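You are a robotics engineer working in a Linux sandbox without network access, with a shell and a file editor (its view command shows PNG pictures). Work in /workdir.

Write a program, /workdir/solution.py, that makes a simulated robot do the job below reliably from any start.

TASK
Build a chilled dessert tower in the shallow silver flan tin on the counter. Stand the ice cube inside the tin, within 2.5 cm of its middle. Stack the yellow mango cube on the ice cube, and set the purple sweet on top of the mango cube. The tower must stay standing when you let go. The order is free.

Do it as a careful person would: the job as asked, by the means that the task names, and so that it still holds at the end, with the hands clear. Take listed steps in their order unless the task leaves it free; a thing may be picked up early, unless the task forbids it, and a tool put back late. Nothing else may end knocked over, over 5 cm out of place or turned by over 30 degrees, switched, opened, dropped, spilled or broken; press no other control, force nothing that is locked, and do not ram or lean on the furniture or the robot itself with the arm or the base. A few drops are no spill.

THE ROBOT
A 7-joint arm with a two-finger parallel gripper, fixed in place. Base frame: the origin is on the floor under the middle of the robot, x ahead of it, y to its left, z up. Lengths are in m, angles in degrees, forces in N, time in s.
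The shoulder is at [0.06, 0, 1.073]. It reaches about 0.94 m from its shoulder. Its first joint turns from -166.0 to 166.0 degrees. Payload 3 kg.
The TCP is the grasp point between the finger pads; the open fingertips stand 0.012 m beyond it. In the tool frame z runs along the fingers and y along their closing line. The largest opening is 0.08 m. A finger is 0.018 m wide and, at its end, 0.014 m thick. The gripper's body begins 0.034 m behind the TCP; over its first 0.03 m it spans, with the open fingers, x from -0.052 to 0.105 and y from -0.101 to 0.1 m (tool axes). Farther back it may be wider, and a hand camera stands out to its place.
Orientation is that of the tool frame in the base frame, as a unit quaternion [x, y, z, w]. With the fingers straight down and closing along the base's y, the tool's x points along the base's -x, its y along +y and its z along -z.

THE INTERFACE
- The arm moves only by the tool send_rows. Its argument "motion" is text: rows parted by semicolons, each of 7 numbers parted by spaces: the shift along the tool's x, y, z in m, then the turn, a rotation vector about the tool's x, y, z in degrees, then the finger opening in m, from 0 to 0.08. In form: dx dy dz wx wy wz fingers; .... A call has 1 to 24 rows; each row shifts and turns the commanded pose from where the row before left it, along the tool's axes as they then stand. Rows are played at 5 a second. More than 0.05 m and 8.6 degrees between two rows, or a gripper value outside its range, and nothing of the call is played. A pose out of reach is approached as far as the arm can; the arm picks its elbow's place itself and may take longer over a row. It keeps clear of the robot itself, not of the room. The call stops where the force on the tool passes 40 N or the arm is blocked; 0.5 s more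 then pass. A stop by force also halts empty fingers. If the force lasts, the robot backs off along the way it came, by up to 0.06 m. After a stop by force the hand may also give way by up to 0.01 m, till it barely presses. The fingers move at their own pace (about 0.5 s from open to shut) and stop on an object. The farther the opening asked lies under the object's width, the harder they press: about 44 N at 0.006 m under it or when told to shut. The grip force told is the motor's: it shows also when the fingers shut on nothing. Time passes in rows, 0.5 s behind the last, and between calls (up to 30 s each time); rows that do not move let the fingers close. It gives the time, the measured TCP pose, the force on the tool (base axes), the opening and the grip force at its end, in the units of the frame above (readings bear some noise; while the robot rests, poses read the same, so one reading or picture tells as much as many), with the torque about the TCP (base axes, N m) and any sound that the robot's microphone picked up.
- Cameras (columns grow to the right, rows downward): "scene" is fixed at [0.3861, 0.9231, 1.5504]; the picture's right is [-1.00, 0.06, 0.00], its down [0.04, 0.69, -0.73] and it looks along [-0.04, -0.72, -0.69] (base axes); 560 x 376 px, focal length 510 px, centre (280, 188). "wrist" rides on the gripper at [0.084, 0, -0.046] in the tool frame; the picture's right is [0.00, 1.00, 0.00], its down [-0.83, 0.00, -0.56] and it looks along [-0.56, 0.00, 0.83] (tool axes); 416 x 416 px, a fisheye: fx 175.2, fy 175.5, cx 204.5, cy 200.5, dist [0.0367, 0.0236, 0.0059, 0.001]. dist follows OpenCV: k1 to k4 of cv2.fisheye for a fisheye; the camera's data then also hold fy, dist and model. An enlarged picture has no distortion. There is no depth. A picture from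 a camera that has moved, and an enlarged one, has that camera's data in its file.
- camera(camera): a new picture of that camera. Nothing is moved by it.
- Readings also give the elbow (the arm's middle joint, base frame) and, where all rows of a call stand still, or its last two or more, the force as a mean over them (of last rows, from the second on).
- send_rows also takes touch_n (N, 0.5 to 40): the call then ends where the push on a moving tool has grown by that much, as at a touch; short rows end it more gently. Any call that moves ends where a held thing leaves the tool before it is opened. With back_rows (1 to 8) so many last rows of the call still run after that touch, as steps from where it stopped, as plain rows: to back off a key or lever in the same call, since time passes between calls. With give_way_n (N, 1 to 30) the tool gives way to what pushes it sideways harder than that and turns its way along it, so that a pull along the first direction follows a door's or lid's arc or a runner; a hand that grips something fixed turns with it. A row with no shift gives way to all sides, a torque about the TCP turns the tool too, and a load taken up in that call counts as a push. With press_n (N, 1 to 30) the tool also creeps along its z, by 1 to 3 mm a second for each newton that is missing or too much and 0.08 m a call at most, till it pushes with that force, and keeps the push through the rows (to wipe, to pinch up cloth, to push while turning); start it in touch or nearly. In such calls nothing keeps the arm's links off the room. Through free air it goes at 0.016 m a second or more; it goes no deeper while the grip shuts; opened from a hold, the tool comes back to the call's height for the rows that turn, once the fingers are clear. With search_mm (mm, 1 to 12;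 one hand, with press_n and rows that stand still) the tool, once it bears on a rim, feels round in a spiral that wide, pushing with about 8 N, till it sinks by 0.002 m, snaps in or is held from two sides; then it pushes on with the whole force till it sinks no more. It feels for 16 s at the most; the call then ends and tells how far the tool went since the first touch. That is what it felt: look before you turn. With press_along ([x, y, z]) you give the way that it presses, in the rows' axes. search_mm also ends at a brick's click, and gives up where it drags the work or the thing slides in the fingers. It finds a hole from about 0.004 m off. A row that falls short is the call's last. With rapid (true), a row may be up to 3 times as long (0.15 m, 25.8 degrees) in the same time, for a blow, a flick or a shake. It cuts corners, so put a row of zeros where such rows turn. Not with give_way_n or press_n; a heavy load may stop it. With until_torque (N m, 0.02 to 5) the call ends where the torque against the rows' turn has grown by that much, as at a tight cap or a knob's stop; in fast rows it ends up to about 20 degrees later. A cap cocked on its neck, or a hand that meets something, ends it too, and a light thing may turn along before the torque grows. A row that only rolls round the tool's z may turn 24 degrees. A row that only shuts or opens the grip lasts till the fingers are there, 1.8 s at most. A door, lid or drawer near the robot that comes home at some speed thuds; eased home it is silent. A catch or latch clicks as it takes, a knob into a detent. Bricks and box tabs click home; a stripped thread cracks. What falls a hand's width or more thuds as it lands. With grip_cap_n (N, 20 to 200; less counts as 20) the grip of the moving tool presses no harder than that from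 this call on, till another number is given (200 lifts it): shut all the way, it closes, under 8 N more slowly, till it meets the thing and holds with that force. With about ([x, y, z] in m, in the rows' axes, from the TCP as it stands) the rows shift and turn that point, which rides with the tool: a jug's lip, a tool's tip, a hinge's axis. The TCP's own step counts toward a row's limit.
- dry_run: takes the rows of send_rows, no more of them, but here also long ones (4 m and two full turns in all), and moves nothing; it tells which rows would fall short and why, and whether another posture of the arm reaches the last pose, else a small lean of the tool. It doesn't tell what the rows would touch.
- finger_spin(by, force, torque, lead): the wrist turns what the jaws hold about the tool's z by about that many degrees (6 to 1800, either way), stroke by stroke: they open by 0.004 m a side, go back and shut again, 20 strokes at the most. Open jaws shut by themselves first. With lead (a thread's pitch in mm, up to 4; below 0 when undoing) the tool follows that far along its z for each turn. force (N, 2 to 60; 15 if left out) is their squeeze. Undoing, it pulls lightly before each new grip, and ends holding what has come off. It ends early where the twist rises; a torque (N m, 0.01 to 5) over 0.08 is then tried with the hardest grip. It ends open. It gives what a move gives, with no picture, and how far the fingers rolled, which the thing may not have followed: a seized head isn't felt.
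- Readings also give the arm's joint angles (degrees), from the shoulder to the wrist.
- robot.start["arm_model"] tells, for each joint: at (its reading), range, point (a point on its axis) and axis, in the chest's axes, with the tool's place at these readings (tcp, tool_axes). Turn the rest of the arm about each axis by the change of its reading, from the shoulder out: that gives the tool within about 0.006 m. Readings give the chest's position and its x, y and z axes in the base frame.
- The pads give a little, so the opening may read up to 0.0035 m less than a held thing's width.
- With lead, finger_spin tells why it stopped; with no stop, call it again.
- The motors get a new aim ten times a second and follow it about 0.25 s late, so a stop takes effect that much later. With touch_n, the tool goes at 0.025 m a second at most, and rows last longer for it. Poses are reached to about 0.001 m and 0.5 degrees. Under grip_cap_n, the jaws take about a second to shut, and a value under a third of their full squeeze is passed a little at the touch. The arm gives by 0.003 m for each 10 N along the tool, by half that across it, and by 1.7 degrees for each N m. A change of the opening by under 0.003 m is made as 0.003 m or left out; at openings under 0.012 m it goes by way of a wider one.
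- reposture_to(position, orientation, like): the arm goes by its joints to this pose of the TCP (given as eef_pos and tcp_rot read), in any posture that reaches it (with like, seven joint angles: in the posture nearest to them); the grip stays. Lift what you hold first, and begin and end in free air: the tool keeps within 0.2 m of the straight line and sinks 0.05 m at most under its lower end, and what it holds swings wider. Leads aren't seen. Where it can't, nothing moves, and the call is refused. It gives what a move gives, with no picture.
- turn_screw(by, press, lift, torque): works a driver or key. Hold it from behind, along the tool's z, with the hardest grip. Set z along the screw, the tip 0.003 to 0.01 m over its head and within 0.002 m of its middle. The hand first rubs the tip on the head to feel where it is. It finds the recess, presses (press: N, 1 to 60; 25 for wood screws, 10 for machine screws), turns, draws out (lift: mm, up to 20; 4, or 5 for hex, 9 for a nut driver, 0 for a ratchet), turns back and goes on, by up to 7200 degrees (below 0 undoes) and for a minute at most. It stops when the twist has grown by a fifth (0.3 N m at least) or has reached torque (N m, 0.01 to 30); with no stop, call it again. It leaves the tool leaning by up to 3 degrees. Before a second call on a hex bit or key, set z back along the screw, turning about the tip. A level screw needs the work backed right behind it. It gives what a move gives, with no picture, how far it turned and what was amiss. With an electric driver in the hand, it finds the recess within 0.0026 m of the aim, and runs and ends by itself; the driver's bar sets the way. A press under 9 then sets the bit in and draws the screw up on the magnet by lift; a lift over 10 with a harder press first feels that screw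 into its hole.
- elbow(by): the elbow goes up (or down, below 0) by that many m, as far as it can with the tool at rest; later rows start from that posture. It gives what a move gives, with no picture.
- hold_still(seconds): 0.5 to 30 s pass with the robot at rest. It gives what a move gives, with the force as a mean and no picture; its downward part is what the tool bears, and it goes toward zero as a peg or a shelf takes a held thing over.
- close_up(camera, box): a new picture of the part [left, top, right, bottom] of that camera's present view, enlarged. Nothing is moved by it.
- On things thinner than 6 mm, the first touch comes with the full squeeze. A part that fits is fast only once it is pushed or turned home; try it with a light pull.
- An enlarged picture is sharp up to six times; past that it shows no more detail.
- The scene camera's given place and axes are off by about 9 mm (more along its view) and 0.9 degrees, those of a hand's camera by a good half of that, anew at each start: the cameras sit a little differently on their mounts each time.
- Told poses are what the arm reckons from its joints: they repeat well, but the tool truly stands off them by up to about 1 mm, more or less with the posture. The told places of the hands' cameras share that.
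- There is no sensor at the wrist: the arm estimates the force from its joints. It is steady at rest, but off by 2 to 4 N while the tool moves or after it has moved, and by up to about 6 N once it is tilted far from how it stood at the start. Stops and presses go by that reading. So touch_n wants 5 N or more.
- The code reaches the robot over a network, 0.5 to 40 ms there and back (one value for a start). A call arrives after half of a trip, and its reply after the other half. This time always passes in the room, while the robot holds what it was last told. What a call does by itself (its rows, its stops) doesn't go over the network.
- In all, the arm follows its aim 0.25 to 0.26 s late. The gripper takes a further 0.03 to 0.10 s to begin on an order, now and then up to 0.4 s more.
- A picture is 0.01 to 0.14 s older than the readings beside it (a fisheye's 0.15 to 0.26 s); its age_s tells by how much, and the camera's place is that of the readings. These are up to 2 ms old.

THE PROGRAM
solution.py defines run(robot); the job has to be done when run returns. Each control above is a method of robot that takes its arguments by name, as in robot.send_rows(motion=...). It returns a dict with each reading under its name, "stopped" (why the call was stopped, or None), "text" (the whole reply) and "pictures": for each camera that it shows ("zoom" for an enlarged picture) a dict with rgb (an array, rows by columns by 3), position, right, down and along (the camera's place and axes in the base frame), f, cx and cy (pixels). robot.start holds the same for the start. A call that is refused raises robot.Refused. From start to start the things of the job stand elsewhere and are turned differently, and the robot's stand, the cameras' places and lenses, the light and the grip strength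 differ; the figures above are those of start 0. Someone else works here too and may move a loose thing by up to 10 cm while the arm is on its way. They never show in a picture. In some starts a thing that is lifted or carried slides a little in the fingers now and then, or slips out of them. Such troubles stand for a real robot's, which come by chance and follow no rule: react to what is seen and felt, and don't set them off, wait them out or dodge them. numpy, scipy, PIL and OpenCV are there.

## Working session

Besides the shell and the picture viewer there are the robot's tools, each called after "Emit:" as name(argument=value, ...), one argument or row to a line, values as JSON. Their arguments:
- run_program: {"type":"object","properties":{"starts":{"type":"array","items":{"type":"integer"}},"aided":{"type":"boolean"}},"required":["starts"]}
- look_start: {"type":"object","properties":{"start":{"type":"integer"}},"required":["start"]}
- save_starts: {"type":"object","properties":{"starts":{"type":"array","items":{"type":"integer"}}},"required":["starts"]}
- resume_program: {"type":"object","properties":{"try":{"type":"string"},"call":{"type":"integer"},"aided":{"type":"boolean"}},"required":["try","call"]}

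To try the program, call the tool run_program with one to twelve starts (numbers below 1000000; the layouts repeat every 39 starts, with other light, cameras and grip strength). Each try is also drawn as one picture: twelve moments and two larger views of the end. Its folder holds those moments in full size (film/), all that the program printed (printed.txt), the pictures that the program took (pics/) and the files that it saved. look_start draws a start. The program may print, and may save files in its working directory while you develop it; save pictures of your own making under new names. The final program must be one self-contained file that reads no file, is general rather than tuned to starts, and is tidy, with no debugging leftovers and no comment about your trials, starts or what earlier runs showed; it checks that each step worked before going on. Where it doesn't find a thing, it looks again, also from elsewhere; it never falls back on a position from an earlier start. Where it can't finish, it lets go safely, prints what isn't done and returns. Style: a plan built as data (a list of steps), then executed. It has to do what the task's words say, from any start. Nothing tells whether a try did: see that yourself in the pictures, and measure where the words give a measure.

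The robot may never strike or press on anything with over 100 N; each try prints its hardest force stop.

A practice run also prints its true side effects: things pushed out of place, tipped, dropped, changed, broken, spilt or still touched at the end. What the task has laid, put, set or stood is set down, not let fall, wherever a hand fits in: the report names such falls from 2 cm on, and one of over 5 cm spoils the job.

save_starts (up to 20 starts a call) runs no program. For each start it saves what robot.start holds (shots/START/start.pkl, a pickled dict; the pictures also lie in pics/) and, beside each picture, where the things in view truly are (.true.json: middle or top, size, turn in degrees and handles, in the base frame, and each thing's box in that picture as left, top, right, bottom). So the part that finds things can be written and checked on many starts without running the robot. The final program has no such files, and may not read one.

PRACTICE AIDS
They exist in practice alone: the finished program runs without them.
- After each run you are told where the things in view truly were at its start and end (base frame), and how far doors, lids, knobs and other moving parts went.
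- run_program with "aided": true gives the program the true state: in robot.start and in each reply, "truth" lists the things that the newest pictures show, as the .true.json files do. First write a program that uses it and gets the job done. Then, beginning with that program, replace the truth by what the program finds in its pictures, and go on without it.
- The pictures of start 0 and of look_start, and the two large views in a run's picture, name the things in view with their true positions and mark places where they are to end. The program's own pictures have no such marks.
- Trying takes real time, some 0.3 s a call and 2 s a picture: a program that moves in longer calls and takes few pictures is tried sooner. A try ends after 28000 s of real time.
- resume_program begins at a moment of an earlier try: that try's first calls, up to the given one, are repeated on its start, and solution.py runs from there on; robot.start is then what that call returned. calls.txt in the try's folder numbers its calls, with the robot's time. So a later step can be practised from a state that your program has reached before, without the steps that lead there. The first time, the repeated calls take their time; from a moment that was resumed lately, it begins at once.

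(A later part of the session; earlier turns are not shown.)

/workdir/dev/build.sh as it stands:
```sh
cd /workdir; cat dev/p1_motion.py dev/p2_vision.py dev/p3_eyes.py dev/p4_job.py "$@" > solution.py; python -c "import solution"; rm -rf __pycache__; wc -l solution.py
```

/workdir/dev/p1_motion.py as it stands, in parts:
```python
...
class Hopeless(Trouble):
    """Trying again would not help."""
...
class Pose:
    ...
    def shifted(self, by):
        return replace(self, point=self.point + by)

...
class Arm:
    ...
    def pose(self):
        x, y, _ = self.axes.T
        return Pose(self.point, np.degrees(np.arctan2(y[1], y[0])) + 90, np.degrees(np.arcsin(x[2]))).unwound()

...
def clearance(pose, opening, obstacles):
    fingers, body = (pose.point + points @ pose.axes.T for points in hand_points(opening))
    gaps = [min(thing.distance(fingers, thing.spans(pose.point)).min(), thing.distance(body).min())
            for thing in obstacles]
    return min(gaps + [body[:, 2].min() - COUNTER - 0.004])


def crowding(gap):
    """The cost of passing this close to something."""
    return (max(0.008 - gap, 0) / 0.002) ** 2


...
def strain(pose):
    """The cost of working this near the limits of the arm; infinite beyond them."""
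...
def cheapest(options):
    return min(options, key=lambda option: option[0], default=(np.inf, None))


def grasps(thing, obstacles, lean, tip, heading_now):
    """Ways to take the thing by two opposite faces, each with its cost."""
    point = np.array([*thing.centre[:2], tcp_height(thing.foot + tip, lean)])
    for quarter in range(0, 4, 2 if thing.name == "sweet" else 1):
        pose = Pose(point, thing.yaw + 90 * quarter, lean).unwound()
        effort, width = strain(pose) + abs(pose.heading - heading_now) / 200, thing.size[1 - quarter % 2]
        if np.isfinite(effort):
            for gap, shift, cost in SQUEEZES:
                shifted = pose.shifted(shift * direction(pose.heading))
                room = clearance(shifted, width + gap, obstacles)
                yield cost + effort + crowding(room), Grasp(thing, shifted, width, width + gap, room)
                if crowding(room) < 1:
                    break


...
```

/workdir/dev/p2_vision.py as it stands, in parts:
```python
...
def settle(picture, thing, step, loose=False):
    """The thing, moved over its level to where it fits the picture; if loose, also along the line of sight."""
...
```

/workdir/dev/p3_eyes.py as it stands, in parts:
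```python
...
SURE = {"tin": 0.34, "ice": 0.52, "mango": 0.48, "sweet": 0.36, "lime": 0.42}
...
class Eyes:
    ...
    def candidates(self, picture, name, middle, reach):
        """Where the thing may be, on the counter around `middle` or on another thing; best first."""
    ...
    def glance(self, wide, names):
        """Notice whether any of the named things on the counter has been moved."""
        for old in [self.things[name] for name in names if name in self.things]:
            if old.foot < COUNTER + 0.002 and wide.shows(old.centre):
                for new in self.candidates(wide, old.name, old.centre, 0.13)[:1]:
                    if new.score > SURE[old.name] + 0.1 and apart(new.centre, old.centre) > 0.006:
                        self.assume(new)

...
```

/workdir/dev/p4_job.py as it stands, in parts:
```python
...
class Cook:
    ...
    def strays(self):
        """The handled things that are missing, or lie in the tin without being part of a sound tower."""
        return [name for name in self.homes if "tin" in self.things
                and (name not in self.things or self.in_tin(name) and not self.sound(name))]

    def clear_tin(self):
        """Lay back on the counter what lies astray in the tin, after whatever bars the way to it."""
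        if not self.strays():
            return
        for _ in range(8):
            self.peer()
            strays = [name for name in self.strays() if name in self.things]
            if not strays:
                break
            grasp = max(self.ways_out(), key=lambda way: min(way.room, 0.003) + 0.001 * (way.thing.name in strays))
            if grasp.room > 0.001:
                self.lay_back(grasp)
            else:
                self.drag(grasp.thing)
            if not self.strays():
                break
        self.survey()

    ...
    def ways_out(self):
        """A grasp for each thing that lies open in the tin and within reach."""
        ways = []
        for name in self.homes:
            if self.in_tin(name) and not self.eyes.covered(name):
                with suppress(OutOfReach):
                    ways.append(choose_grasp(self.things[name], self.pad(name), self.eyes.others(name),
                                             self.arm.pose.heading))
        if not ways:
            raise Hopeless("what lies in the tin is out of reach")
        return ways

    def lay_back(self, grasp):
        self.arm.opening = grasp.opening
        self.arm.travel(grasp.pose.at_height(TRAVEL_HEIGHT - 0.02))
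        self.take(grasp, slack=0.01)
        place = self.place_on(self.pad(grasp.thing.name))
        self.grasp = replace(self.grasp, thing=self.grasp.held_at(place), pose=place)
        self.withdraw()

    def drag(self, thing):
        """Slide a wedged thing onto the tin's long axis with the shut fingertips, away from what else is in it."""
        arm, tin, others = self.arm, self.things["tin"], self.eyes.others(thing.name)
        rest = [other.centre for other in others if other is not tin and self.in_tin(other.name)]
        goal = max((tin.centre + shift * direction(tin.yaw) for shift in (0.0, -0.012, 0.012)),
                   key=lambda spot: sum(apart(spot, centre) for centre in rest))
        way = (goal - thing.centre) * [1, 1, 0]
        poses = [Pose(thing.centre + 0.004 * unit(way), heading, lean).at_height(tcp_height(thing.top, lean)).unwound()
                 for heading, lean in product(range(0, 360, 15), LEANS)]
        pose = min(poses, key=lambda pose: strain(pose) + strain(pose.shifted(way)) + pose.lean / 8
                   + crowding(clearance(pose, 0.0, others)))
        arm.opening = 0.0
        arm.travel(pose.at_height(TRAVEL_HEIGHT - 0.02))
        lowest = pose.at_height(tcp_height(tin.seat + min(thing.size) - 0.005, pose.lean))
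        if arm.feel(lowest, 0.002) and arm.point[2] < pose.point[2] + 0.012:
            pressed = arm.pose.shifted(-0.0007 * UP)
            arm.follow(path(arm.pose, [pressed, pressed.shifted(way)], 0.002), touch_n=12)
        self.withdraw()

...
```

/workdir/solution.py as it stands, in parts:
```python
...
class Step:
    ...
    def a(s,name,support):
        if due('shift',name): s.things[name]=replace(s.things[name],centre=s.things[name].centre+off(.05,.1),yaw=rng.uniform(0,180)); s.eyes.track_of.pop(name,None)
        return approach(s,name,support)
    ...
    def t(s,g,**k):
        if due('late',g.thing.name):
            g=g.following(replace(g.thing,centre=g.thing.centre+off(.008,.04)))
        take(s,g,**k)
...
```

```bash
cd /workdir; python - <<'E'
def sub(f,a,b):
    s=open(f).read(); assert s.count(a)==1,(f,a,s.count(a)); open(f,'w').write(s.replace(a,b))
sub('dev/p3_eyes.py','''                for new in self.candidates(wide, old.name, old.centre, 0.13)[:1]:
                    if new.score > SURE[old.name] + 0.1 and''','''                to_beat = max(SURE[old.name], settle(wide, old, 0.001).score) + 0.1
                for new in self.candidates(wide, old.name, old.centre, 0.13)[:1]:
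                    if new.score > to_beat and''')
sub('dev/p1_motion.py','''    """Ways to take the thing by two opposite faces, each with its cost."""''','''    """Ways to take the thing by two opposite faces, but not by a wrapper's ends; each with its cost."""''')
sub('dev/p1_motion.py','''    for quarter in range(0, 4, 2 if thing.name == "sweet" else 1):''','''    for quarter in range(4):''')
sub('dev/p1_motion.py','''        if np.isfinite(effort):
            for gap''','''        if np.isfinite(effort) and (thing.name != "sweet" or width < max(thing.size)):
            for gap''')
sub('dev/p4_job.py','''            grasp = max(self.ways_out(), key=lambda way: min(way.room, 0.003) + 0.001 * (way.thing.name in strays))
            if grasp.room > 0.001:
                self.lay_back(grasp)
            else:
                self.drag(grasp.thing)
''','''            grasp = max(self.ways_out(), key=lambda way: min(way.room, 0.003) + 0.001 * (way.thing.name in strays),
                        default=None)
            if grasp and grasp.room > 0.001:
                self.lay_back(grasp)
            else:
                self.drag(grasp.thing if grasp else self.things[strays[-1]])
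''')
sub('dev/p4_job.py','''        if not ways:
            raise Hopeless("what lies in the tin is out of reach")
        return ways''','''        return ways''')
sub('dev/p4_job.py','''        pose = min(poses, key=lambda pose: strain(pose) + strain(pose.shifted(way)) + pose.lean / 8
                   + crowding(clearance(pose, 0.0, others)))
''','''        cost, pose = cheapest((strain(pose) + strain(pose.shifted(way)) + pose.lean / 8
                               + crowding(clearance(pose, 0.0, others)), pose) for pose in poses)
        if not np.isfinite(cost):
            raise Hopeless(f"the {thing.name} lies out of reach in the tin")
''')
E
sh dev/build.sh; cat dev/t_plan.py | head -30; timeout 500 python dev/t_plan.py | tail -42
```

```text
1257 solution.py
exec(open('dev/lib.py').read())
import pickle
rng=np.random.default_rng(0)
L={}
for k in range(39):
    T={}
    for c in('wrist','scene'): T.update(things_of(json.load(open(f'shots/{k}/pics/000_{c}.true.json'))['things']))
    L[k]=T
for d in glob.glob('runs/00[5-7]*'):
    for tag,kind,p,T,rd in shots(d):
        if tag.startswith('hover'): L[int(d.split('start')[1])%39]={**T,**L[int(d.split('start')[1])%39]}; break
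pickle.dump({k:{n:(t.centre,t.yaw) for n,t in T.items()} for k,T in L.items()},open('dev/layouts.pkl','wb'))
for k,T0 in L.items():
    if not set(T0)>={'ice','tin','mango','sweet'}: print(k,'incomplete',list(T0)); continue
    fails=0
    for rep in range(3):
        T={n:replace(t,centre=t.centre+(rep>0)*rng.normal(0,.001,3)*[1,1,0]) for n,t in T0.items()}; o=[];h=-140+bearing(T['ice'].centre);t0=time.time()
        try:
          for n,s in(('ice','tin'),('mango','ice'),('sweet','mango')):
            g=choose_grasp(T[n],T[s],[v for q,v in T.items() if q!=n],h); del T[n]
            T[s]=replace(T[s],centre=T[s].centre+(rep>0)*.0015*direction(bearing(T[s].centre)))
            c,p=cheapest(places(g,T[s],list(T.values()),g.pose.heading))
            if p is None: raise Trouble('place '+n)
            o.append('%s L%d gap%.0f c%.0f/%.0f'%(n[0],g.pose.lean,1000*(g.opening-g.width),1000*min(clearance(g.pose,g.opening,T.values()),.03),1000*min(clearance(p,g.width+RELEASE_GAP,[T['tin']]),.03)))
            T[n]=g.held_at(p); h=p.heading
        except Trouble as e: fails+=1; o.append(str(e))
        if rep==0: line=' | '.join(o)+' %.1fs'%(time.time()-t0)
    print(k,'r%.2f'%apart(T0['tin'].centre,SHOULDER),line,'FAILS %d'%fails if fails else '')
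0 r0.67 i L0 gap12 c30/13 | m L0 gap12 c23/21 | s L0 gap12 c13/28 0.5s 
1 r0.53 i L8 gap12 c29/13 | m L0 gap12 c24/21 | s L8 gap12 c30/29 0.3s 
2 r0.75 i L0 gap12 c30/13 | m L0 gap12 c16/21 | s L0 gap12 c30/28 0.4s 
3 r0.62 i L0 gap12 c19/13 | m L0 gap12 c30/21 | s L0 gap12 c15/28 0.3s 
4 r0.67 i L8 gap12 c30/13 | m L0 gap12 c13/8 | s L0 gap12 c12/19 0.2s 
5 r0.82 i L14 gap12 c17/9 | m L14 gap12 c30/15 | s L14 gap12 c30/27 0.4s 
6 r0.68 i L0 gap12 c30/13 | m L0 gap12 c13/20 | s L0 gap12 c30/19 0.3s 
7 r0.64 i L0 gap12 c19/13 | m L0 gap12 c30/20 | s L0 gap12 c30/28 0.3s 
8 r0.85 i L19 gap12 c25/10 | m L19 gap12 c15/19 | s L19 gap12 c27/30 0.4s 
9 r0.59 i L0 gap12 c19/13 | m L0 gap12 c14/20 | s L0 gap12 c24/28 0.3s 
10 r0.46 i L0 gap12 c30/13 | m L0 gap12 c30/20 | s L0 gap12 c12/19 0.3s 
11 r0.66 i L0 gap12 c30/13 | m L0 gap12 c14/8 | s L0 gap12 c30/28 0.3s 
12 r0.83 i L19 gap12 c7/10 | m L14 gap12 c30/7 | s L14 gap12 c30/19 1.0s 
13 r0.53 i L0 gap12 c9/13 | m L0 gap12 c14/21 | s L0 gap12 c12/28 0.4s 
14 r0.55 i L0 gap12 c30/13 | m L14 gap12 c12/20 | s L0 gap12 c22/28 0.4s 
15 r0.62 i L0 gap12 c30/13 | m L14 gap12 c14/18 | s L0 gap12 c30/28 0.4s 
16 r0.57 i L0 gap12 c30/13 | m L0 gap12 c30/21 | s L0 gap12 c30/19 0.4s 
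17 r0.57 i L0 gap12 c30/13 | m L8 gap12 c23/19 | s L0 gap12 c29/28 0.3s 
18 r0.71 i L0 gap12 c30/13 | m L0 gap12 c26/21 | s L0 gap12 c30/19 0.4s 
19 r0.60 i L0 gap12 c30/13 | m L0 gap12 c30/20 | s L0 gap12 c12/19 0.3s 
20 r0.66 i L0 gap12 c19/13 | m L14 gap12 c25/20 | s L8 gap12 c6/29 0.4s 
21 r0.79 i L0 gap12 c13/13 | m L0 gap12 c30/21 | s L0 gap12 c12/28 0.4s 
22 r0.67 i L0 gap12 c30/13 | m L0 gap12 c30/21 | s L0 gap12 c30/19 0.3s 
23 r0.45 i L0 gap12 c23/13 | m L0 gap12 c30/21 | s L8 gap12 c7/29 0.3s 
24 r0.84 i L14 gap12 c30/11 | m L33 gap12 c15/19 | s L14 gap12 c30/29 0.4s 
25 r0.80 i L8 gap12 c24/13 | m L8 gap12 c30/19 | s L8 gap12 c30/29 0.4s 
26 r0.66 i L0 gap12 c30/13 | m L0 gap12 c25/21 | s L0 gap12 c30/28 0.2s 
27 r0.49 i L0 gap12 c30/13 | m L0 gap12 c24/20 | s L19 gap12 c20/30 0.3s 
28 r0.82 i L8 gap12 c23/13 | m L23 gap12 c8/20 | s L8 gap12 c30/29 0.4s 
29 r0.61 i L0 gap12 c14/13 | m L0 gap12 c30/20 | s L0 gap12 c14/19 0.3s 
30 r0.41 i L0 gap12 c30/13 | m L0 gap12 c19/21 | s L0 gap12 c22/28 0.4s 
31 r0.54 i L0 gap12 c19/13 | m L19 gap12 c29/19 | s L0 gap12 c30/19 0.4s 
32 r0.77 i L0 gap12 c30/13 | m L8 gap12 c30/19 | s L0 gap12 c30/19 0.2s 
33 r0.61 i L0 gap12 c19/13 | m L8 gap12 c30/8 | s L0 gap12 c30/19 0.3s 
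34 r0.55 i L0 gap12 c25/13 | m L0 gap12 c30/21 | s L0 gap12 c30/28 0.2s 
35 r0.50 i L0 gap12 c19/13 | m L0 gap12 c14/21 | s L0 gap12 c30/28 0.2s 
36 r0.63 i L0 gap12 c30/13 | m L0 gap12 c14/20 | s L23 gap12 c5/30 0.4s 
37 r0.90 i L36 gap12 c21/7 | m L36 gap12 c12/16 | s L36 gap12 c10/30 1.2s 
38 r0.53 i L14 gap12 c24/11 | m L0 gap12 c25/20 | s L0 gap12 c30/19 0.4s 
```

```bash
cd /workdir; awk 'length>120{print FILENAME": "FNR": "length}' solution.py; python -m pyflakes solution.py 2>&1 | head; python - <<'E'
import re,ast
s=open('solution.py').read(); t=ast.parse(s)
names=set()
for n in ast.walk(t):
    if isinstance(n,(ast.FunctionDef,ast.ClassDef)): names.add(n.name)
for n in t.body:
    if isinstance(n,ast.Assign):
        for x in ast.walk(n.targets[0]):
            if isinstance(x,ast.Name): names.add(x.id)
    if isinstance(n,(ast.Import,ast.ImportFrom)):
        names|={(a.asname or a.name) for a in n.names}
print([n for n in names if len(re.findall(r'\b'+n+r'\b',s))<2])
E
grep -n "#" solution.py; grep -n "print(" solution.py
```

```text
python3.13: No module named pyflakes
[]
12:# The room and the things (m, degrees).
27:# The arm and the hand.
38:# Joint angles: a plain posture facing the counter, and a way to it from behind the robot's mast.
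80:# ------------------------------------------------------------------ the arm
244:# ------------------------------------------------------------------ the things
302:# ------------------------------------------------------------------ choosing a grasp
361:# Ways to fit the fingers in: spare opening, shift off the thing's middle, and cost.
432:# ------------------------------------------------------------------ matching outlines in pictures
434:# A thing's tint is the smaller of two weighted sums of red, green and blue.
665:# ------------------------------------------------------------------ keeping track of the things
897:# ------------------------------------------------------------------ doing the job
902:TUMBLED_OVERHANG = 0.02  # a thing that has tumbled may hang this much lower in the fingers than it seems to
924:        print("The arm keeps its posture.")
1247:            print("Done: the tower stands in the tin.")
1250:            print(f"Trouble: {trouble}.")
1257:    print("Not done:", "; ".join(undone) or "the last check of the tower")
```

Emit:
run_program(
  starts=[1012,1013,1014,1015,1016,1017,1018,1019,1020,1021,1022,1023],
)

```text
start 1012: the program ran to its end; ended at 139 s after 102 calls; force stops 0; side effects: none; picture: runs/029_start1012/film.png
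truly, at the start (base frame, m): ice cube middle [0.019, 0.806, 0.913], turned 148.0 degrees; llanera top [-0.017, 0.899, 0.904], turned 5.0 degrees; frozen mango chunk middle [0.152, 0.719, 0.91], turned -164.0 degrees; milk sweet middle [0.111, 0.648, 0.906], turned 12.0 degrees
truly, at the end (base frame, m): ice cube middle [-0.017, 0.898, 0.917], turned 174.0 degrees; llanera top [-0.017, 0.899, 0.904], turned 5.0 degrees; frozen mango chunk middle [-0.016, 0.898, 0.94], turned 84.0 degrees; milk sweet middle [-0.016, 0.896, 0.956], turned 84.0 degrees; flan mould middle [-0.017, 0.899, 0.918], turned 5.0 degrees; calamansi middle [0.1, 0.844, 0.913], turned -90.0 degrees
Done: the tower stands in the tin.

start 1013: the program ran to its end; ended at 120 s after 95 calls; force stops 0; side effects: none; picture: runs/029_start1013/film.png
truly, at the start (base frame, m): ice cube middle [0.128, 0.82, 0.913], turned -18.0 degrees; llanera top [0.128, 0.527, 0.904], turned 3.0 degrees; frozen mango chunk middle [0.142, 0.732, 0.91], turned 47.0 degrees; milk sweet middle [0.098, 0.777, 0.906], turned -7.0 degrees; flan mould middle [0.128, 0.527, 0.918], turned 3.0 degrees
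truly, at the end (base frame, m): ice cube middle [0.128, 0.529, 0.917], turned 3.0 degrees; llanera top [0.128, 0.527, 0.904], turned 3.0 degrees; frozen mango chunk middle [0.128, 0.53, 0.94], turned 3.0 degrees; milk sweet middle [0.126, 0.53, 0.956], turned 3.0 degrees; flan mould middle [0.128, 0.527, 0.918], turned 3.0 degrees; calamansi middle [0.216, 0.86, 0.913], turned -90.0 degrees
Done: the tower stands in the tin.

start 1014: the program ran to its end; ended at 115 s after 94 calls; force stops 0; side effects: none; picture: runs/029_start1014/film.png
truly, at the start (base frame, m): ice cube middle [0.344, 0.419, 0.913], turned -112.0 degrees; llanera top [0.506, 0.498, 0.904], turned -137.0 degrees; frozen mango chunk middle [0.442, 0.332, 0.91], turned -26.0 degrees; milk sweet middle [0.589, 0.378, 0.906], turned -10.0 degrees
truly, at the end (base frame, m): ice cube middle [0.505, 0.497, 0.917], turned -137.0 degrees; llanera top [0.506, 0.498, 0.904], turned -137.0 degrees; frozen mango chunk middle [0.505, 0.498, 0.94], turned -47.0 degrees; milk sweet middle [0.504, 0.497, 0.956], turned -48.0 degrees; flan mould middle [0.506, 0.498, 0.918], turned -137.0 degrees; calamansi middle [0.53, 0.615, 0.913], turned -135.0 degrees
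Done: the tower stands in the tin.

start 1015: the program ran to its end; ended at 146 s after 113 calls; force stops 0; side effects: none; picture: runs/029_start1015/film.png
truly, at the start (base frame, m): ice cube middle [0.033, 0.804, 0.913], turned -91.0 degrees; llanera top [0.085, 0.531, 0.904], turned 129.0 degrees; frozen mango chunk middle [0.09, 0.701, 0.91], turned 38.0 degrees; milk sweet middle [0.191, 0.806, 0.906], turned 52.0 degrees
truly, at the end (base frame, m): ice cube middle [0.085, 0.531, 0.917], turned -142.0 degrees; llanera top [0.085, 0.531, 0.904], turned 129.0 degrees; frozen mango chunk middle [0.085, 0.531, 0.94], turned 38.0 degrees; milk sweet middle [0.084, 0.531, 0.956], turned 37.0 degrees; flan mould middle [0.085, 0.531, 0.918], turned 129.0 degrees; calamansi middle [0.025, 0.86, 0.913], turned -90.0 degrees
Done: the tower stands in the tin.

start 1016: the program ran to its end; ended at 152 s after 112 calls; force stops 0; side effects: none; picture: runs/029_start1016/film.png
truly, at the start (base frame, m): ice cube middle [0.125, 0.444, 0.913], turned 171.0 degrees; llanera top [0.086, 0.745, 0.904], turned 91.0 degrees; frozen mango chunk middle [0.374, 0.365, 0.91], turned 32.0 degrees; milk sweet middle [0.401, 0.42, 0.906], turned -147.0 degrees
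truly, at the end (base frame, m): ice cube middle [0.086, 0.745, 0.917], turned 90.0 degrees; llanera top [0.086, 0.745, 0.904], turned 91.0 degrees; frozen mango chunk middle [0.088, 0.744, 0.94], turned 0.0 degrees; milk sweet middle [0.089, 0.742, 0.956], turned -180.0 degrees; flan mould middle [0.086, 0.745, 0.918], turned 91.0 degrees; calamansi middle [0.25, 0.682, 0.913], turned -90.0 degrees
truly, parts that move: far hob left knob turns from 0 (shut) to 160 (open) degrees: 0 at the start, 0 to 0 on the way, 0 at the end
Done: the tower stands in the tin.

start 1017: the program ran to its end; ended at 117 s after 96 calls; force stops 0; side effects: none; picture: runs/029_start1017/film.png
truly, at the start (base frame, m): ice cube middle [0.5, 0.609, 0.913], turned -169.0 degrees; llanera top [0.484, 0.459, 0.904], turned -117.0 degrees; frozen mango chunk middle [0.661, 0.374, 0.91], turned -66.0 degrees; milk sweet middle [0.377, 0.421, 0.906], turned -177.0 degrees
truly, at the end (base frame, m): ice cube middle [0.487, 0.458, 0.917], turned -118.0 degrees; llanera top [0.484, 0.459, 0.904], turned -117.0 degrees; frozen mango chunk middle [0.485, 0.457, 0.94], turned -28.0 degrees; milk sweet middle [0.485, 0.456, 0.956], turned 152.0 degrees; flan mould middle [0.484, 0.459, 0.918], turned -117.0 degrees; calamansi middle [0.656, 0.56, 0.913], turned -135.0 degrees
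truly, parts that move: middle hob right knob turns from 0 (shut) to 160 (open) degrees: 0 at the start, 0 to 0 on the way, 0 at the end
Done: the tower stands in the tin.

start 1018: the program ran to its end; ended at 119 s after 97 calls; force stops 0; side effects: none; picture: runs/029_start1018/film.png
truly, at the start (base frame, m): ice cube middle [0.01, 0.813, 0.913], turned 162.0 degrees; llanera top [0.157, 0.659, 0.904], turned -180.0 degrees; frozen mango chunk middle [0.161, 0.568, 0.91], turned -137.0 degrees; milk sweet middle [0.044, 0.553, 0.906], turned -6.0 degrees; flan mould middle [0.157, 0.659, 0.918], turned -180.0 degrees
truly, at the end (base frame, m): ice cube middle [0.157, 0.661, 0.917], turned -179.0 degrees; llanera top [0.157, 0.659, 0.904], turned -180.0 degrees; frozen mango chunk middle [0.157, 0.661, 0.94], turned -89.0 degrees; milk sweet middle [0.156, 0.661, 0.956], turned 1.0 degrees; flan mould middle [0.157, 0.659, 0.918], turned -180.0 degrees; calamansi middle [0.11, 0.86, 0.913], turned -90.0 degrees
Done: the tower stands in the tin.

start 1019: the program ran to its end; ended at 121 s after 95 calls; force stops 0; side effects: none; picture: runs/029_start1019/film.png
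truly, at the start (base frame, m): ice cube middle [0.431, 0.548, 0.913], turned -3.0 degrees; llanera top [0.569, 0.649, 0.904], turned -17.0 degrees; frozen mango chunk middle [0.519, 0.328, 0.91], turned -75.0 degrees; milk sweet middle [0.722, 0.441, 0.906], turned 49.0 degrees
truly, at the end (base frame, m): ice cube middle [0.568, 0.647, 0.917], turned 63.0 degrees; llanera top [0.569, 0.649, 0.904], turned -17.0 degrees; frozen mango chunk middle [0.57, 0.647, 0.94], turned -37.0 degrees; milk sweet middle [0.569, 0.645, 0.956], turned 52.0 degrees; flan mould middle [0.569, 0.649, 0.918], turned -17.0 degrees; calamansi middle [0.662, 0.555, 0.913], turned -135.0 degrees
truly, parts that move: middle hob right knob turns from 0 (shut) to 160 (open) degrees: 0 at the start, 0 to 0 on the way, 0 at the end
Done: the tower stands in the tin.

start 1020: the program ran to its end; ended at 118 s after 97 calls; force stops 0; side effects: none; picture: runs/029_start1020/film.png
truly, at the start (base frame, m): ice cube middle [0.32, 0.411, 0.913], turned -165.0 degrees; llanera top [0.434, 0.567, 0.904], turned 57.0 degrees; frozen mango chunk middle [0.605, 0.284, 0.91], turned -27.0 degrees; milk sweet middle [0.641, 0.322, 0.906], turned -89.0 degrees
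truly, at the end (base frame, m): ice cube middle [0.433, 0.567, 0.917], turned -121.0 degrees; llanera top [0.434, 0.567, 0.904], turned 57.0 degrees; frozen mango chunk middle [0.432, 0.567, 0.94], turned 60.0 degrees; milk sweet middle [0.433, 0.568, 0.956], turned -120.0 degrees; flan mould middle [0.434, 0.567, 0.918], turned 57.0 degrees; calamansi middle [0.571, 0.43, 0.913], turned -135.0 degrees; middle hob right knob middle [0.119, 0.828, 0.917], turned to 0.0 degrees (shut 0.0, open 160.0)
truly, parts that move: middle hob right knob turns from 0 (shut) to 160 (open) degrees: 0 at the start, 0 to 0 on the way, 0 at the end
Done: the tower stands in the tin.

start 1021: the program ran to its end; ended at 115 s after 95 calls; force stops 0; side effects: none; picture: runs/029_start1021/film.png
truly, at the start (base frame, m): ice cube middle [0.462, 0.646, 0.913], turned 9.0 degrees; llanera top [0.462, 0.499, 0.904], turned -6.0 degrees; frozen mango chunk middle [0.554, 0.194, 0.91], turned -47.0 degrees; milk sweet middle [0.291, 0.398, 0.906], turned 74.0 degrees; flan mould middle [0.462, 0.499, 0.918], turned -6.0 degrees
truly, at the end (base frame, m): ice cube middle [0.461, 0.499, 0.917], turned -6.0 degrees; llanera top [0.463, 0.499, 0.904], turned -6.0 degrees; frozen mango chunk middle [0.459, 0.498, 0.94], turned -6.0 degrees; milk sweet middle [0.459, 0.499, 0.956], turned 84.0 degrees; flan mould middle [0.463, 0.499, 0.918], turned -6.0 degrees; calamansi middle [0.605, 0.541, 0.913], turned -135.0 degrees
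truly, parts that move: middle hob right knob turns from 0 (shut) to 160 (open) degrees: 0 at the start, 0 to 0 on the way, 0 at the end; far hob left knob turns from 0 (shut) to 160 (open) degrees: 0 at the start, 0 to 0 on the way, 0 at the end
Done: the tower stands in the tin.

start 1022: the program ran to its end; ended at 121 s after 99 calls; force stops 0; side effects: none; picture: runs/029_start1022/film.png
truly, at the start (base frame, m): ice cube middle [0.058, 0.559, 0.913], turned -12.0 degrees; llanera top [0.089, 0.848, 0.904], turned -13.0 degrees; frozen mango chunk middle [0.23, 0.77, 0.91], turned 59.0 degrees; milk sweet middle [0.013, 0.683, 0.906], turned 108.0 degrees
truly, at the end (base frame, m): ice cube middle [0.089, 0.851, 0.917], turned 75.0 degrees; llanera top [0.089, 0.848, 0.904], turned -13.0 degrees; frozen mango chunk middle [0.09, 0.851, 0.94], turned 75.0 degrees; milk sweet middle [0.091, 0.853, 0.956], turned -105.0 degrees; flan mould middle [0.089, 0.848, 0.918], turned -13.0 degrees; calamansi middle [0.1, 0.93, 0.913], turned -90.0 degrees
Done: the tower stands in the tin.

start 1023: the program ran to its end; ended at 119 s after 98 calls; force stops 0; side effects: none; picture: runs/029_start1023/film.png
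truly, at the start (base frame, m): ice cube middle [0.386, 0.368, 0.913], turned -28.0 degrees; llanera top [0.518, 0.376, 0.904], turned 128.0 degrees; frozen mango chunk middle [0.651, 0.364, 0.91], turned 152.0 degrees; milk sweet middle [0.365, 0.491, 0.906], turned -149.0 degrees; middle hob right knob middle [0.154, 0.793, 0.917], turned to 0.0 degrees (shut 0.0, open 160.0); middle hob left knob middle [0.086, 0.862, 0.917], turned to 0.0 degrees (shut 0.0, open 160.0)
truly, at the end (base frame, m): ice cube middle [0.52, 0.375, 0.917], turned 38.0 degrees; llanera top [0.518, 0.376, 0.904], turned 128.0 degrees; frozen mango chunk middle [0.52, 0.376, 0.94], turned 129.0 degrees; milk sweet middle [0.519, 0.376, 0.956], turned -142.0 degrees; flan mould middle [0.518, 0.376, 0.918], turned 128.0 degrees; calamansi middle [0.6, 0.546, 0.913], turned -135.0 degrees
truly, parts that move: middle hob right knob turns from 0 (shut) to 160 (open) degrees: 0 at the start, 0 to 0 on the way, 0 at the end; middle hob left knob turns from 0 (shut) to 160 (open) degrees: 0 at the start, 0 to 0 on the way, 0 at the end
Done: the tower stands in the tin.
```

View /workdir/runs/029_start1016/film.png

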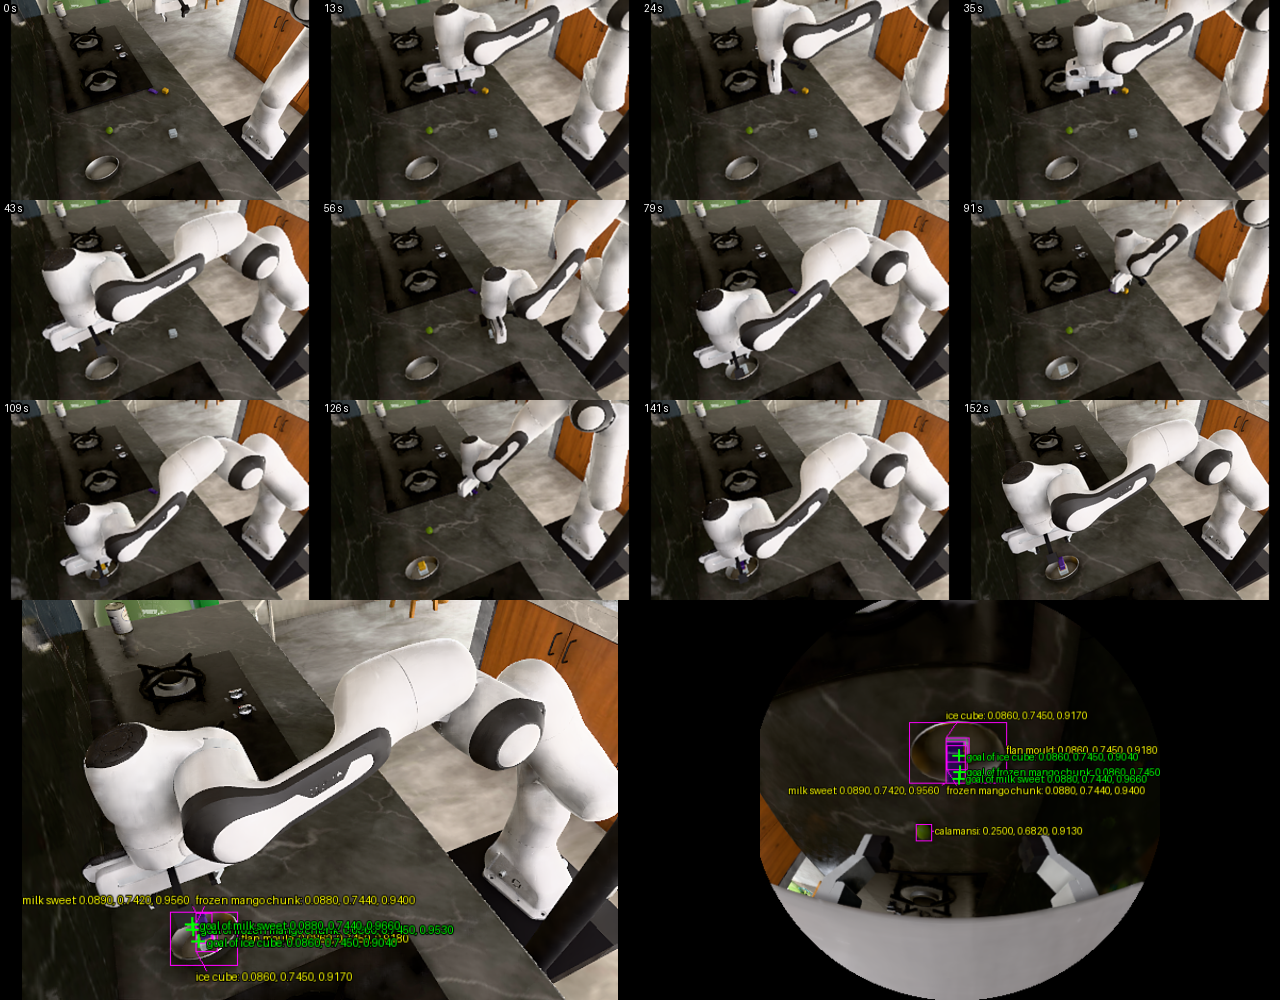

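Emit:
run_program(
  starts=[1024,1025,1026,1027,1028,1029,1030,1031,1032,1033,1034,1035],
)

```text
start 1024: the program ran to its end; ended at 128 s after 101 calls; force stops 0; side effects: none; picture: runs/030_start1024/film.png
truly, at the start (base frame, m): ice cube middle [0.404, 0.6, 0.913], turned 176.0 degrees; llanera top [0.429, 0.271, 0.904], turned 53.0 degrees; frozen mango chunk middle [0.67, 0.302, 0.91], turned -99.0 degrees; milk sweet middle [0.561, 0.242, 0.906], turned 85.0 degrees; flan mould middle [0.429, 0.271, 0.918], turned 53.0 degrees; calamansi middle [0.602, 0.461, 0.913], turned -135.0 degrees
truly, at the end (base frame, m): ice cube middle [0.43, 0.27, 0.917], turned 142.0 degrees; llanera top [0.429, 0.271, 0.904], turned 53.0 degrees; frozen mango chunk middle [0.43, 0.271, 0.94], turned -127.0 degrees; milk sweet middle [0.429, 0.271, 0.956], turned 53.0 degrees; flan mould middle [0.429, 0.271, 0.918], turned 53.0 degrees; calamansi middle [0.602, 0.461, 0.913], turned -135.0 degrees
truly, parts that move: middle hob right knob turns from 0 (shut) to 160 (open) degrees: 0 at the start, 0 to 0 on the way, 0 at the end; far hob left knob turns from 0 (shut) to 160 (open) degrees: 0 at the start, 0 to 0 on the way, 0 at the end; far hob right knob turns from 0 (shut) to 160 (open) degrees: 0 at the start, 0 to 0 on the way, 0 at the end
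Done: the tower stands in the tin.

start 1025: the program ran to its end; ended at 116 s after 93 calls; force stops 0; side effects: none; picture: runs/030_start1025/film.png
truly, at the start (base frame, m): ice cube middle [0.218, 0.659, 0.913], turned -24.0 degrees; llanera top [0.019, 0.657, 0.904], turned 0.0 degrees; frozen mango chunk middle [0.119, 0.656, 0.91], turned 38.0 degrees; milk sweet middle [0.06, 0.519, 0.906], turned -65.0 degrees
truly, at the end (base frame, m): ice cube middle [0.021, 0.657, 0.917], turned -91.0 degrees; llanera top [0.019, 0.657, 0.904], turned 0.0 degrees; frozen mango chunk middle [0.021, 0.656, 0.94], turned 89.0 degrees; milk sweet middle [0.022, 0.657, 0.956], turned -92.0 degrees; flan mould middle [0.019, 0.657, 0.918], turned 0.0 degrees; calamansi middle [0.168, 0.81, 0.913], turned -90.0 degrees
truly, parts that move: middle hob right knob turns from 0 (shut) to 160 (open) degrees: 0 at the start, 0 to 0 on the way, 0 at the end
Done: the tower stands in the tin.

start 1026: the program ran to its end; ended at 150 s after 111 calls; force stops 0; side effects: none; picture: runs/030_start1026/film.png
truly, at the start (base frame, m): ice cube middle [0.633, 0.489, 0.913], turned -102.0 degrees; llanera top [0.593, 0.634, 0.904], turned -148.0 degrees; frozen mango chunk middle [0.774, 0.414, 0.91], turned -151.0 degrees; milk sweet middle [0.445, 0.262, 0.906], turned 43.0 degrees; middle hob right knob middle [0.119, 0.828, 0.917], turned to 0.0 degrees (shut 0.0, open 160.0)
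truly, at the end (base frame, m): ice cube middle [0.59, 0.632, 0.917], turned 21.0 degrees; frozen mango chunk middle [0.589, 0.633, 0.94], turned -159.0 degrees; milk sweet middle [0.589, 0.633, 0.956], turned 23.0 degrees; flan mould middle [0.593, 0.634, 0.918], turned -148.0 degrees; calamansi middle [0.699, 0.557, 0.913], turned -135.0 degrees
truly, parts that move: middle hob right knob turns from 0 (shut) to 160 (open) degrees: 0 at the start, 0 to 0 on the way, 0 at the end
Done: the tower stands in the tin.

start 1027: the program ran to its end; ended at 117 s after 95 calls; force stops 0; side effects: none; picture: runs/030_start1027/film.png
truly, at the start (base frame, m): ice cube middle [0.346, 0.337, 0.913], turned -60.0 degrees; llanera top [0.369, 0.43, 0.904], turned -54.0 degrees; frozen mango chunk middle [0.465, 0.354, 0.91], turned 72.0 degrees; milk sweet middle [0.313, 0.37, 0.906], turned -149.0 degrees; flan mould middle [0.369, 0.43, 0.918], turned -54.0 degrees; calamansi middle [0.54, 0.398, 0.913], turned -135.0 degrees
truly, at the end (base frame, m): ice cube middle [0.367, 0.43, 0.917], turned -144.0 degrees; llanera top [0.369, 0.43, 0.904], turned -54.0 degrees; frozen mango chunk middle [0.367, 0.43, 0.94], turned 35.0 degrees; milk sweet middle [0.367, 0.43, 0.956], turned -144.0 degrees; flan mould middle [0.369, 0.43, 0.918], turned -54.0 degrees; calamansi middle [0.54, 0.398, 0.913], turned -135.0 degrees
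Done: the tower stands in the tin.

start 1028: the program ran to its end; ended at 119 s after 95 calls; force stops 0; side effects: none; picture: runs/030_start1028/film.png
truly, at the start (base frame, m): ice cube middle [0.459, 0.616, 0.913], turned 19.0 degrees; llanera top [0.478, 0.365, 0.904], turned 90.0 degrees; frozen mango chunk middle [0.693, 0.516, 0.91], turned -6.0 degrees; milk sweet middle [0.65, 0.369, 0.906], turned -23.0 degrees; flan mould middle [0.478, 0.365, 0.918], turned 90.0 degrees
truly, at the end (base frame, m): ice cube middle [0.479, 0.366, 0.917], turned 91.0 degrees; llanera top [0.478, 0.365, 0.904], turned 90.0 degrees; frozen mango chunk middle [0.48, 0.366, 0.94], turned 1.0 degrees; milk sweet middle [0.481, 0.366, 0.956], turned 1.0 degrees; flan mould middle [0.478, 0.365, 0.918], turned 90.0 degrees; calamansi middle [0.621, 0.48, 0.913], turned -135.0 degrees
truly, parts that move: middle hob right knob turns from 0 (shut) to 160 (open) degrees: 0 at the start, 0 to 0 on the way, 0 at the end
Done: the tower stands in the tin.

start 1029: the program ran to its end; ended at 126 s after 95 calls; force stops 0; side effects: none; picture: runs/030_start1029/film.png
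truly, at the start (base frame, m): ice cube middle [0.124, 0.514, 0.913], turned 73.0 degrees; llanera top [0.022, 0.62, 0.904], turned 64.0 degrees; frozen mango chunk middle [0.208, 0.829, 0.91], turned -7.0 degrees; milk sweet middle [0.279, 0.595, 0.906], turned -36.0 degrees; flan mould middle [0.022, 0.62, 0.918], turned 64.0 degrees; calamansi middle [0.098, 0.76, 0.913], turned -90.0 degrees
truly, at the end (base frame, m): ice cube middle [0.022, 0.619, 0.917], turned 64.0 degrees; llanera top [0.022, 0.62, 0.904], turned 64.0 degrees; frozen mango chunk middle [0.024, 0.617, 0.94], turned -116.0 degrees; milk sweet middle [0.024, 0.617, 0.956], turned -26.0 degrees; flan mould middle [0.022, 0.62, 0.918], turned 64.0 degrees; calamansi middle [0.098, 0.76, 0.913], turned -90.0 degrees
truly, parts that move: far hob left knob turns from 0 (shut) to 160 (open) degrees: 0 at the start, 0 to 0 on the way, 0 at the end
Done: the tower stands in the tin.

start 1030: the program ran to its end; ended at 124 s after 98 calls; force stops 0; side effects: none; picture: runs/030_start1030/film.png
truly, at the start (base frame, m): ice cube middle [0.487, 0.612, 0.913], turned -53.0 degrees; llanera top [0.475, 0.385, 0.904], turned -99.0 degrees; frozen mango chunk middle [0.609, 0.317, 0.91], turned -15.0 degrees; milk sweet middle [0.57, 0.214, 0.906], turned 70.0 degrees; flan mould middle [0.475, 0.385, 0.918], turned -99.0 degrees
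truly, at the end (base frame, m): ice cube middle [0.477, 0.385, 0.917], turned -7.0 degrees; llanera top [0.475, 0.385, 0.904], turned -99.0 degrees; frozen mango chunk middle [0.477, 0.386, 0.94], turned -7.0 degrees; milk sweet middle [0.479, 0.387, 0.956], turned 83.0 degrees; flan mould middle [0.475, 0.385, 0.918], turned -99.0 degrees; calamansi middle [0.721, 0.495, 0.913], turned -135.0 degrees
truly, parts that move: middle hob right knob turns from 0 (shut) to 160 (open) degrees: 0 at the start, 0 to 0 on the way, 0 at the end
Done: the tower stands in the tin.

start 1031: the program ran to its end; ended at 147 s after 112 calls; force stops 0; side effects: none; picture: runs/030_start1031/film.png
truly, at the start (base frame, m): ice cube middle [0.108, 0.449, 0.913], turned 167.0 degrees; llanera top [-0.005, 0.564, 0.904], turned 131.0 degrees; frozen mango chunk middle [0.439, 0.712, 0.91], turned 149.0 degrees; milk sweet middle [0.274, 0.529, 0.906], turned 30.0 degrees; flan mould middle [-0.005, 0.564, 0.918], turned 131.0 degrees
truly, at the end (base frame, m): ice cube middle [-0.004, 0.564, 0.917], turned 131.0 degrees; llanera top [-0.005, 0.564, 0.904], turned 131.0 degrees; frozen mango chunk middle [-0.002, 0.563, 0.94], turned 131.0 degrees; milk sweet middle [-0.001, 0.563, 0.956], turned 41.0 degrees; flan mould middle [-0.005, 0.564, 0.918], turned 131.0 degrees; calamansi middle [0.368, 0.651, 0.913], turned -135.0 degrees
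truly, parts that move: far hob left knob turns from 0 (shut) to 160 (open) degrees: 0 at the start, 0 to 0 on the way, 0 at the end; middle hob right knob turns from 0 (shut) to 160 (open) degrees: 0 at the start, 0 to 0 on the way, 0 at the end
Done: the tower stands in the tin.

start 1032: the program ran to its end; ended at 124 s after 99 calls; force stops 0; side effects: none; picture: runs/030_start1032/film.png
truly, at the start (base frame, m): ice cube middle [0.33, 0.468, 0.913], turned -84.0 degrees; llanera top [0.506, 0.547, 0.904], turned -10.0 degrees; frozen mango chunk middle [0.518, 0.322, 0.91], turned 89.0 degrees; milk sweet middle [0.469, 0.196, 0.906], turned 14.0 degrees
truly, at the end (base frame, m): ice cube middle [0.506, 0.546, 0.917], turned -101.0 degrees; llanera top [0.506, 0.547, 0.904], turned -10.0 degrees; frozen mango chunk middle [0.506, 0.546, 0.94], turned 78.0 degrees; milk sweet middle [0.506, 0.546, 0.956], turned -11.0 degrees; flan mould middle [0.506, 0.547, 0.918], turned -10.0 degrees; calamansi middle [0.617, 0.404, 0.913], turned -135.0 degrees
truly, parts that move: middle hob right knob turns from 0 (shut) to 160 (open) degrees: 0 at the start, 0 to 0 on the way, 0 at the end
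Done: the tower stands in the tin.

start 1033: the program ran to its end; ended at 121 s after 95 calls; force stops 0; side effects: none; picture: runs/030_start1033/film.png
truly, at the start (base frame, m): ice cube middle [0.391, 0.527, 0.913], turned -156.0 degrees; llanera top [0.522, 0.385, 0.904], turned 44.0 degrees; frozen mango chunk middle [0.552, 0.176, 0.91], turned -102.0 degrees; milk sweet middle [0.494, 0.257, 0.906], turned 34.0 degrees; flan mould middle [0.522, 0.385, 0.918], turned 44.0 degrees
truly, at the end (base frame, m): ice cube middle [0.521, 0.385, 0.917], turned -137.0 degrees; llanera top [0.522, 0.385, 0.904], turned 44.0 degrees; frozen mango chunk middle [0.521, 0.386, 0.94], turned -137.0 degrees; milk sweet middle [0.521, 0.387, 0.956], turned 43.0 degrees; flan mould middle [0.522, 0.385, 0.918], turned 44.0 degrees; calamansi middle [0.704, 0.492, 0.913], turned -135.0 degrees
truly, parts that move: middle hob right knob turns from 0 (shut) to 160 (open) degrees: 0 at the start, 0 to 0 on the way, 0 at the end; far hob left knob turns from 0 (shut) to 160 (open) degrees: 0 at the start, 0 to 0 on the way, 0 at the end
Done: the tower stands in the tin.

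start 1034: the program ran to its end; ended at 120 s after 92 calls; force stops 0; side effects: none; picture: runs/030_start1034/film.png
truly, at the start (base frame, m): ice cube middle [0.479, 0.513, 0.913], turned -6.0 degrees; llanera top [0.61, 0.37, 0.904], turned -71.0 degrees; frozen mango chunk middle [0.799, 0.351, 0.91], turned -24.0 degrees; milk sweet middle [0.698, 0.279, 0.906], turned 21.0 degrees; flan mould middle [0.61, 0.37, 0.918], turned -71.0 degrees
truly, at the end (base frame, m): ice cube middle [0.608, 0.371, 0.917], turned -70.0 degrees; llanera top [0.61, 0.37, 0.904], turned -71.0 degrees; frozen mango chunk middle [0.61, 0.371, 0.94], turned 20.0 degrees; milk sweet middle [0.61, 0.372, 0.956], turned 20.0 degrees; flan mould middle [0.61, 0.37, 0.918], turned -71.0 degrees; calamansi middle [0.664, 0.552, 0.913], turned -135.0 degrees
truly, parts that move: middle hob right knob turns from 0 (shut) to 160 (open) degrees: 0 at the start, 0 to 0 on the way, 0 at the end; far hob left knob turns from 0 (shut) to 160 (open) degrees: 0 at the start, 0 to 0 on the way, 0 at the end
Done: the tower stands in the tin.

start 1035: the program ran to its end; ended at 118 s after 96 calls; force stops 0; side effects: none; picture: runs/030_start1035/film.png
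truly, at the start (base frame, m): ice cube middle [0.12, 0.635, 0.913], turned 23.0 degrees; llanera top [0.122, 0.783, 0.904], turned 88.0 degrees; frozen mango chunk middle [0.223, 0.541, 0.91], turned 169.0 degrees; milk sweet middle [0.224, 0.651, 0.906], turned 18.0 degrees; calamansi middle [0.15, 0.687, 0.913], turned -90.0 degrees; flan mould middle [0.122, 0.783, 0.918], turned 88.0 degrees
truly, at the end (base frame, m): ice cube middle [0.125, 0.783, 0.917], turned -2.0 degrees; llanera top [0.122, 0.783, 0.904], turned 88.0 degrees; frozen mango chunk middle [0.125, 0.782, 0.94], turned 178.0 degrees; milk sweet middle [0.125, 0.783, 0.956], turned -2.0 degrees; flan mould middle [0.122, 0.783, 0.918], turned 88.0 degrees; calamansi middle [0.15, 0.687, 0.913], turned -90.0 degrees
Done: the tower stands in the tin.
```

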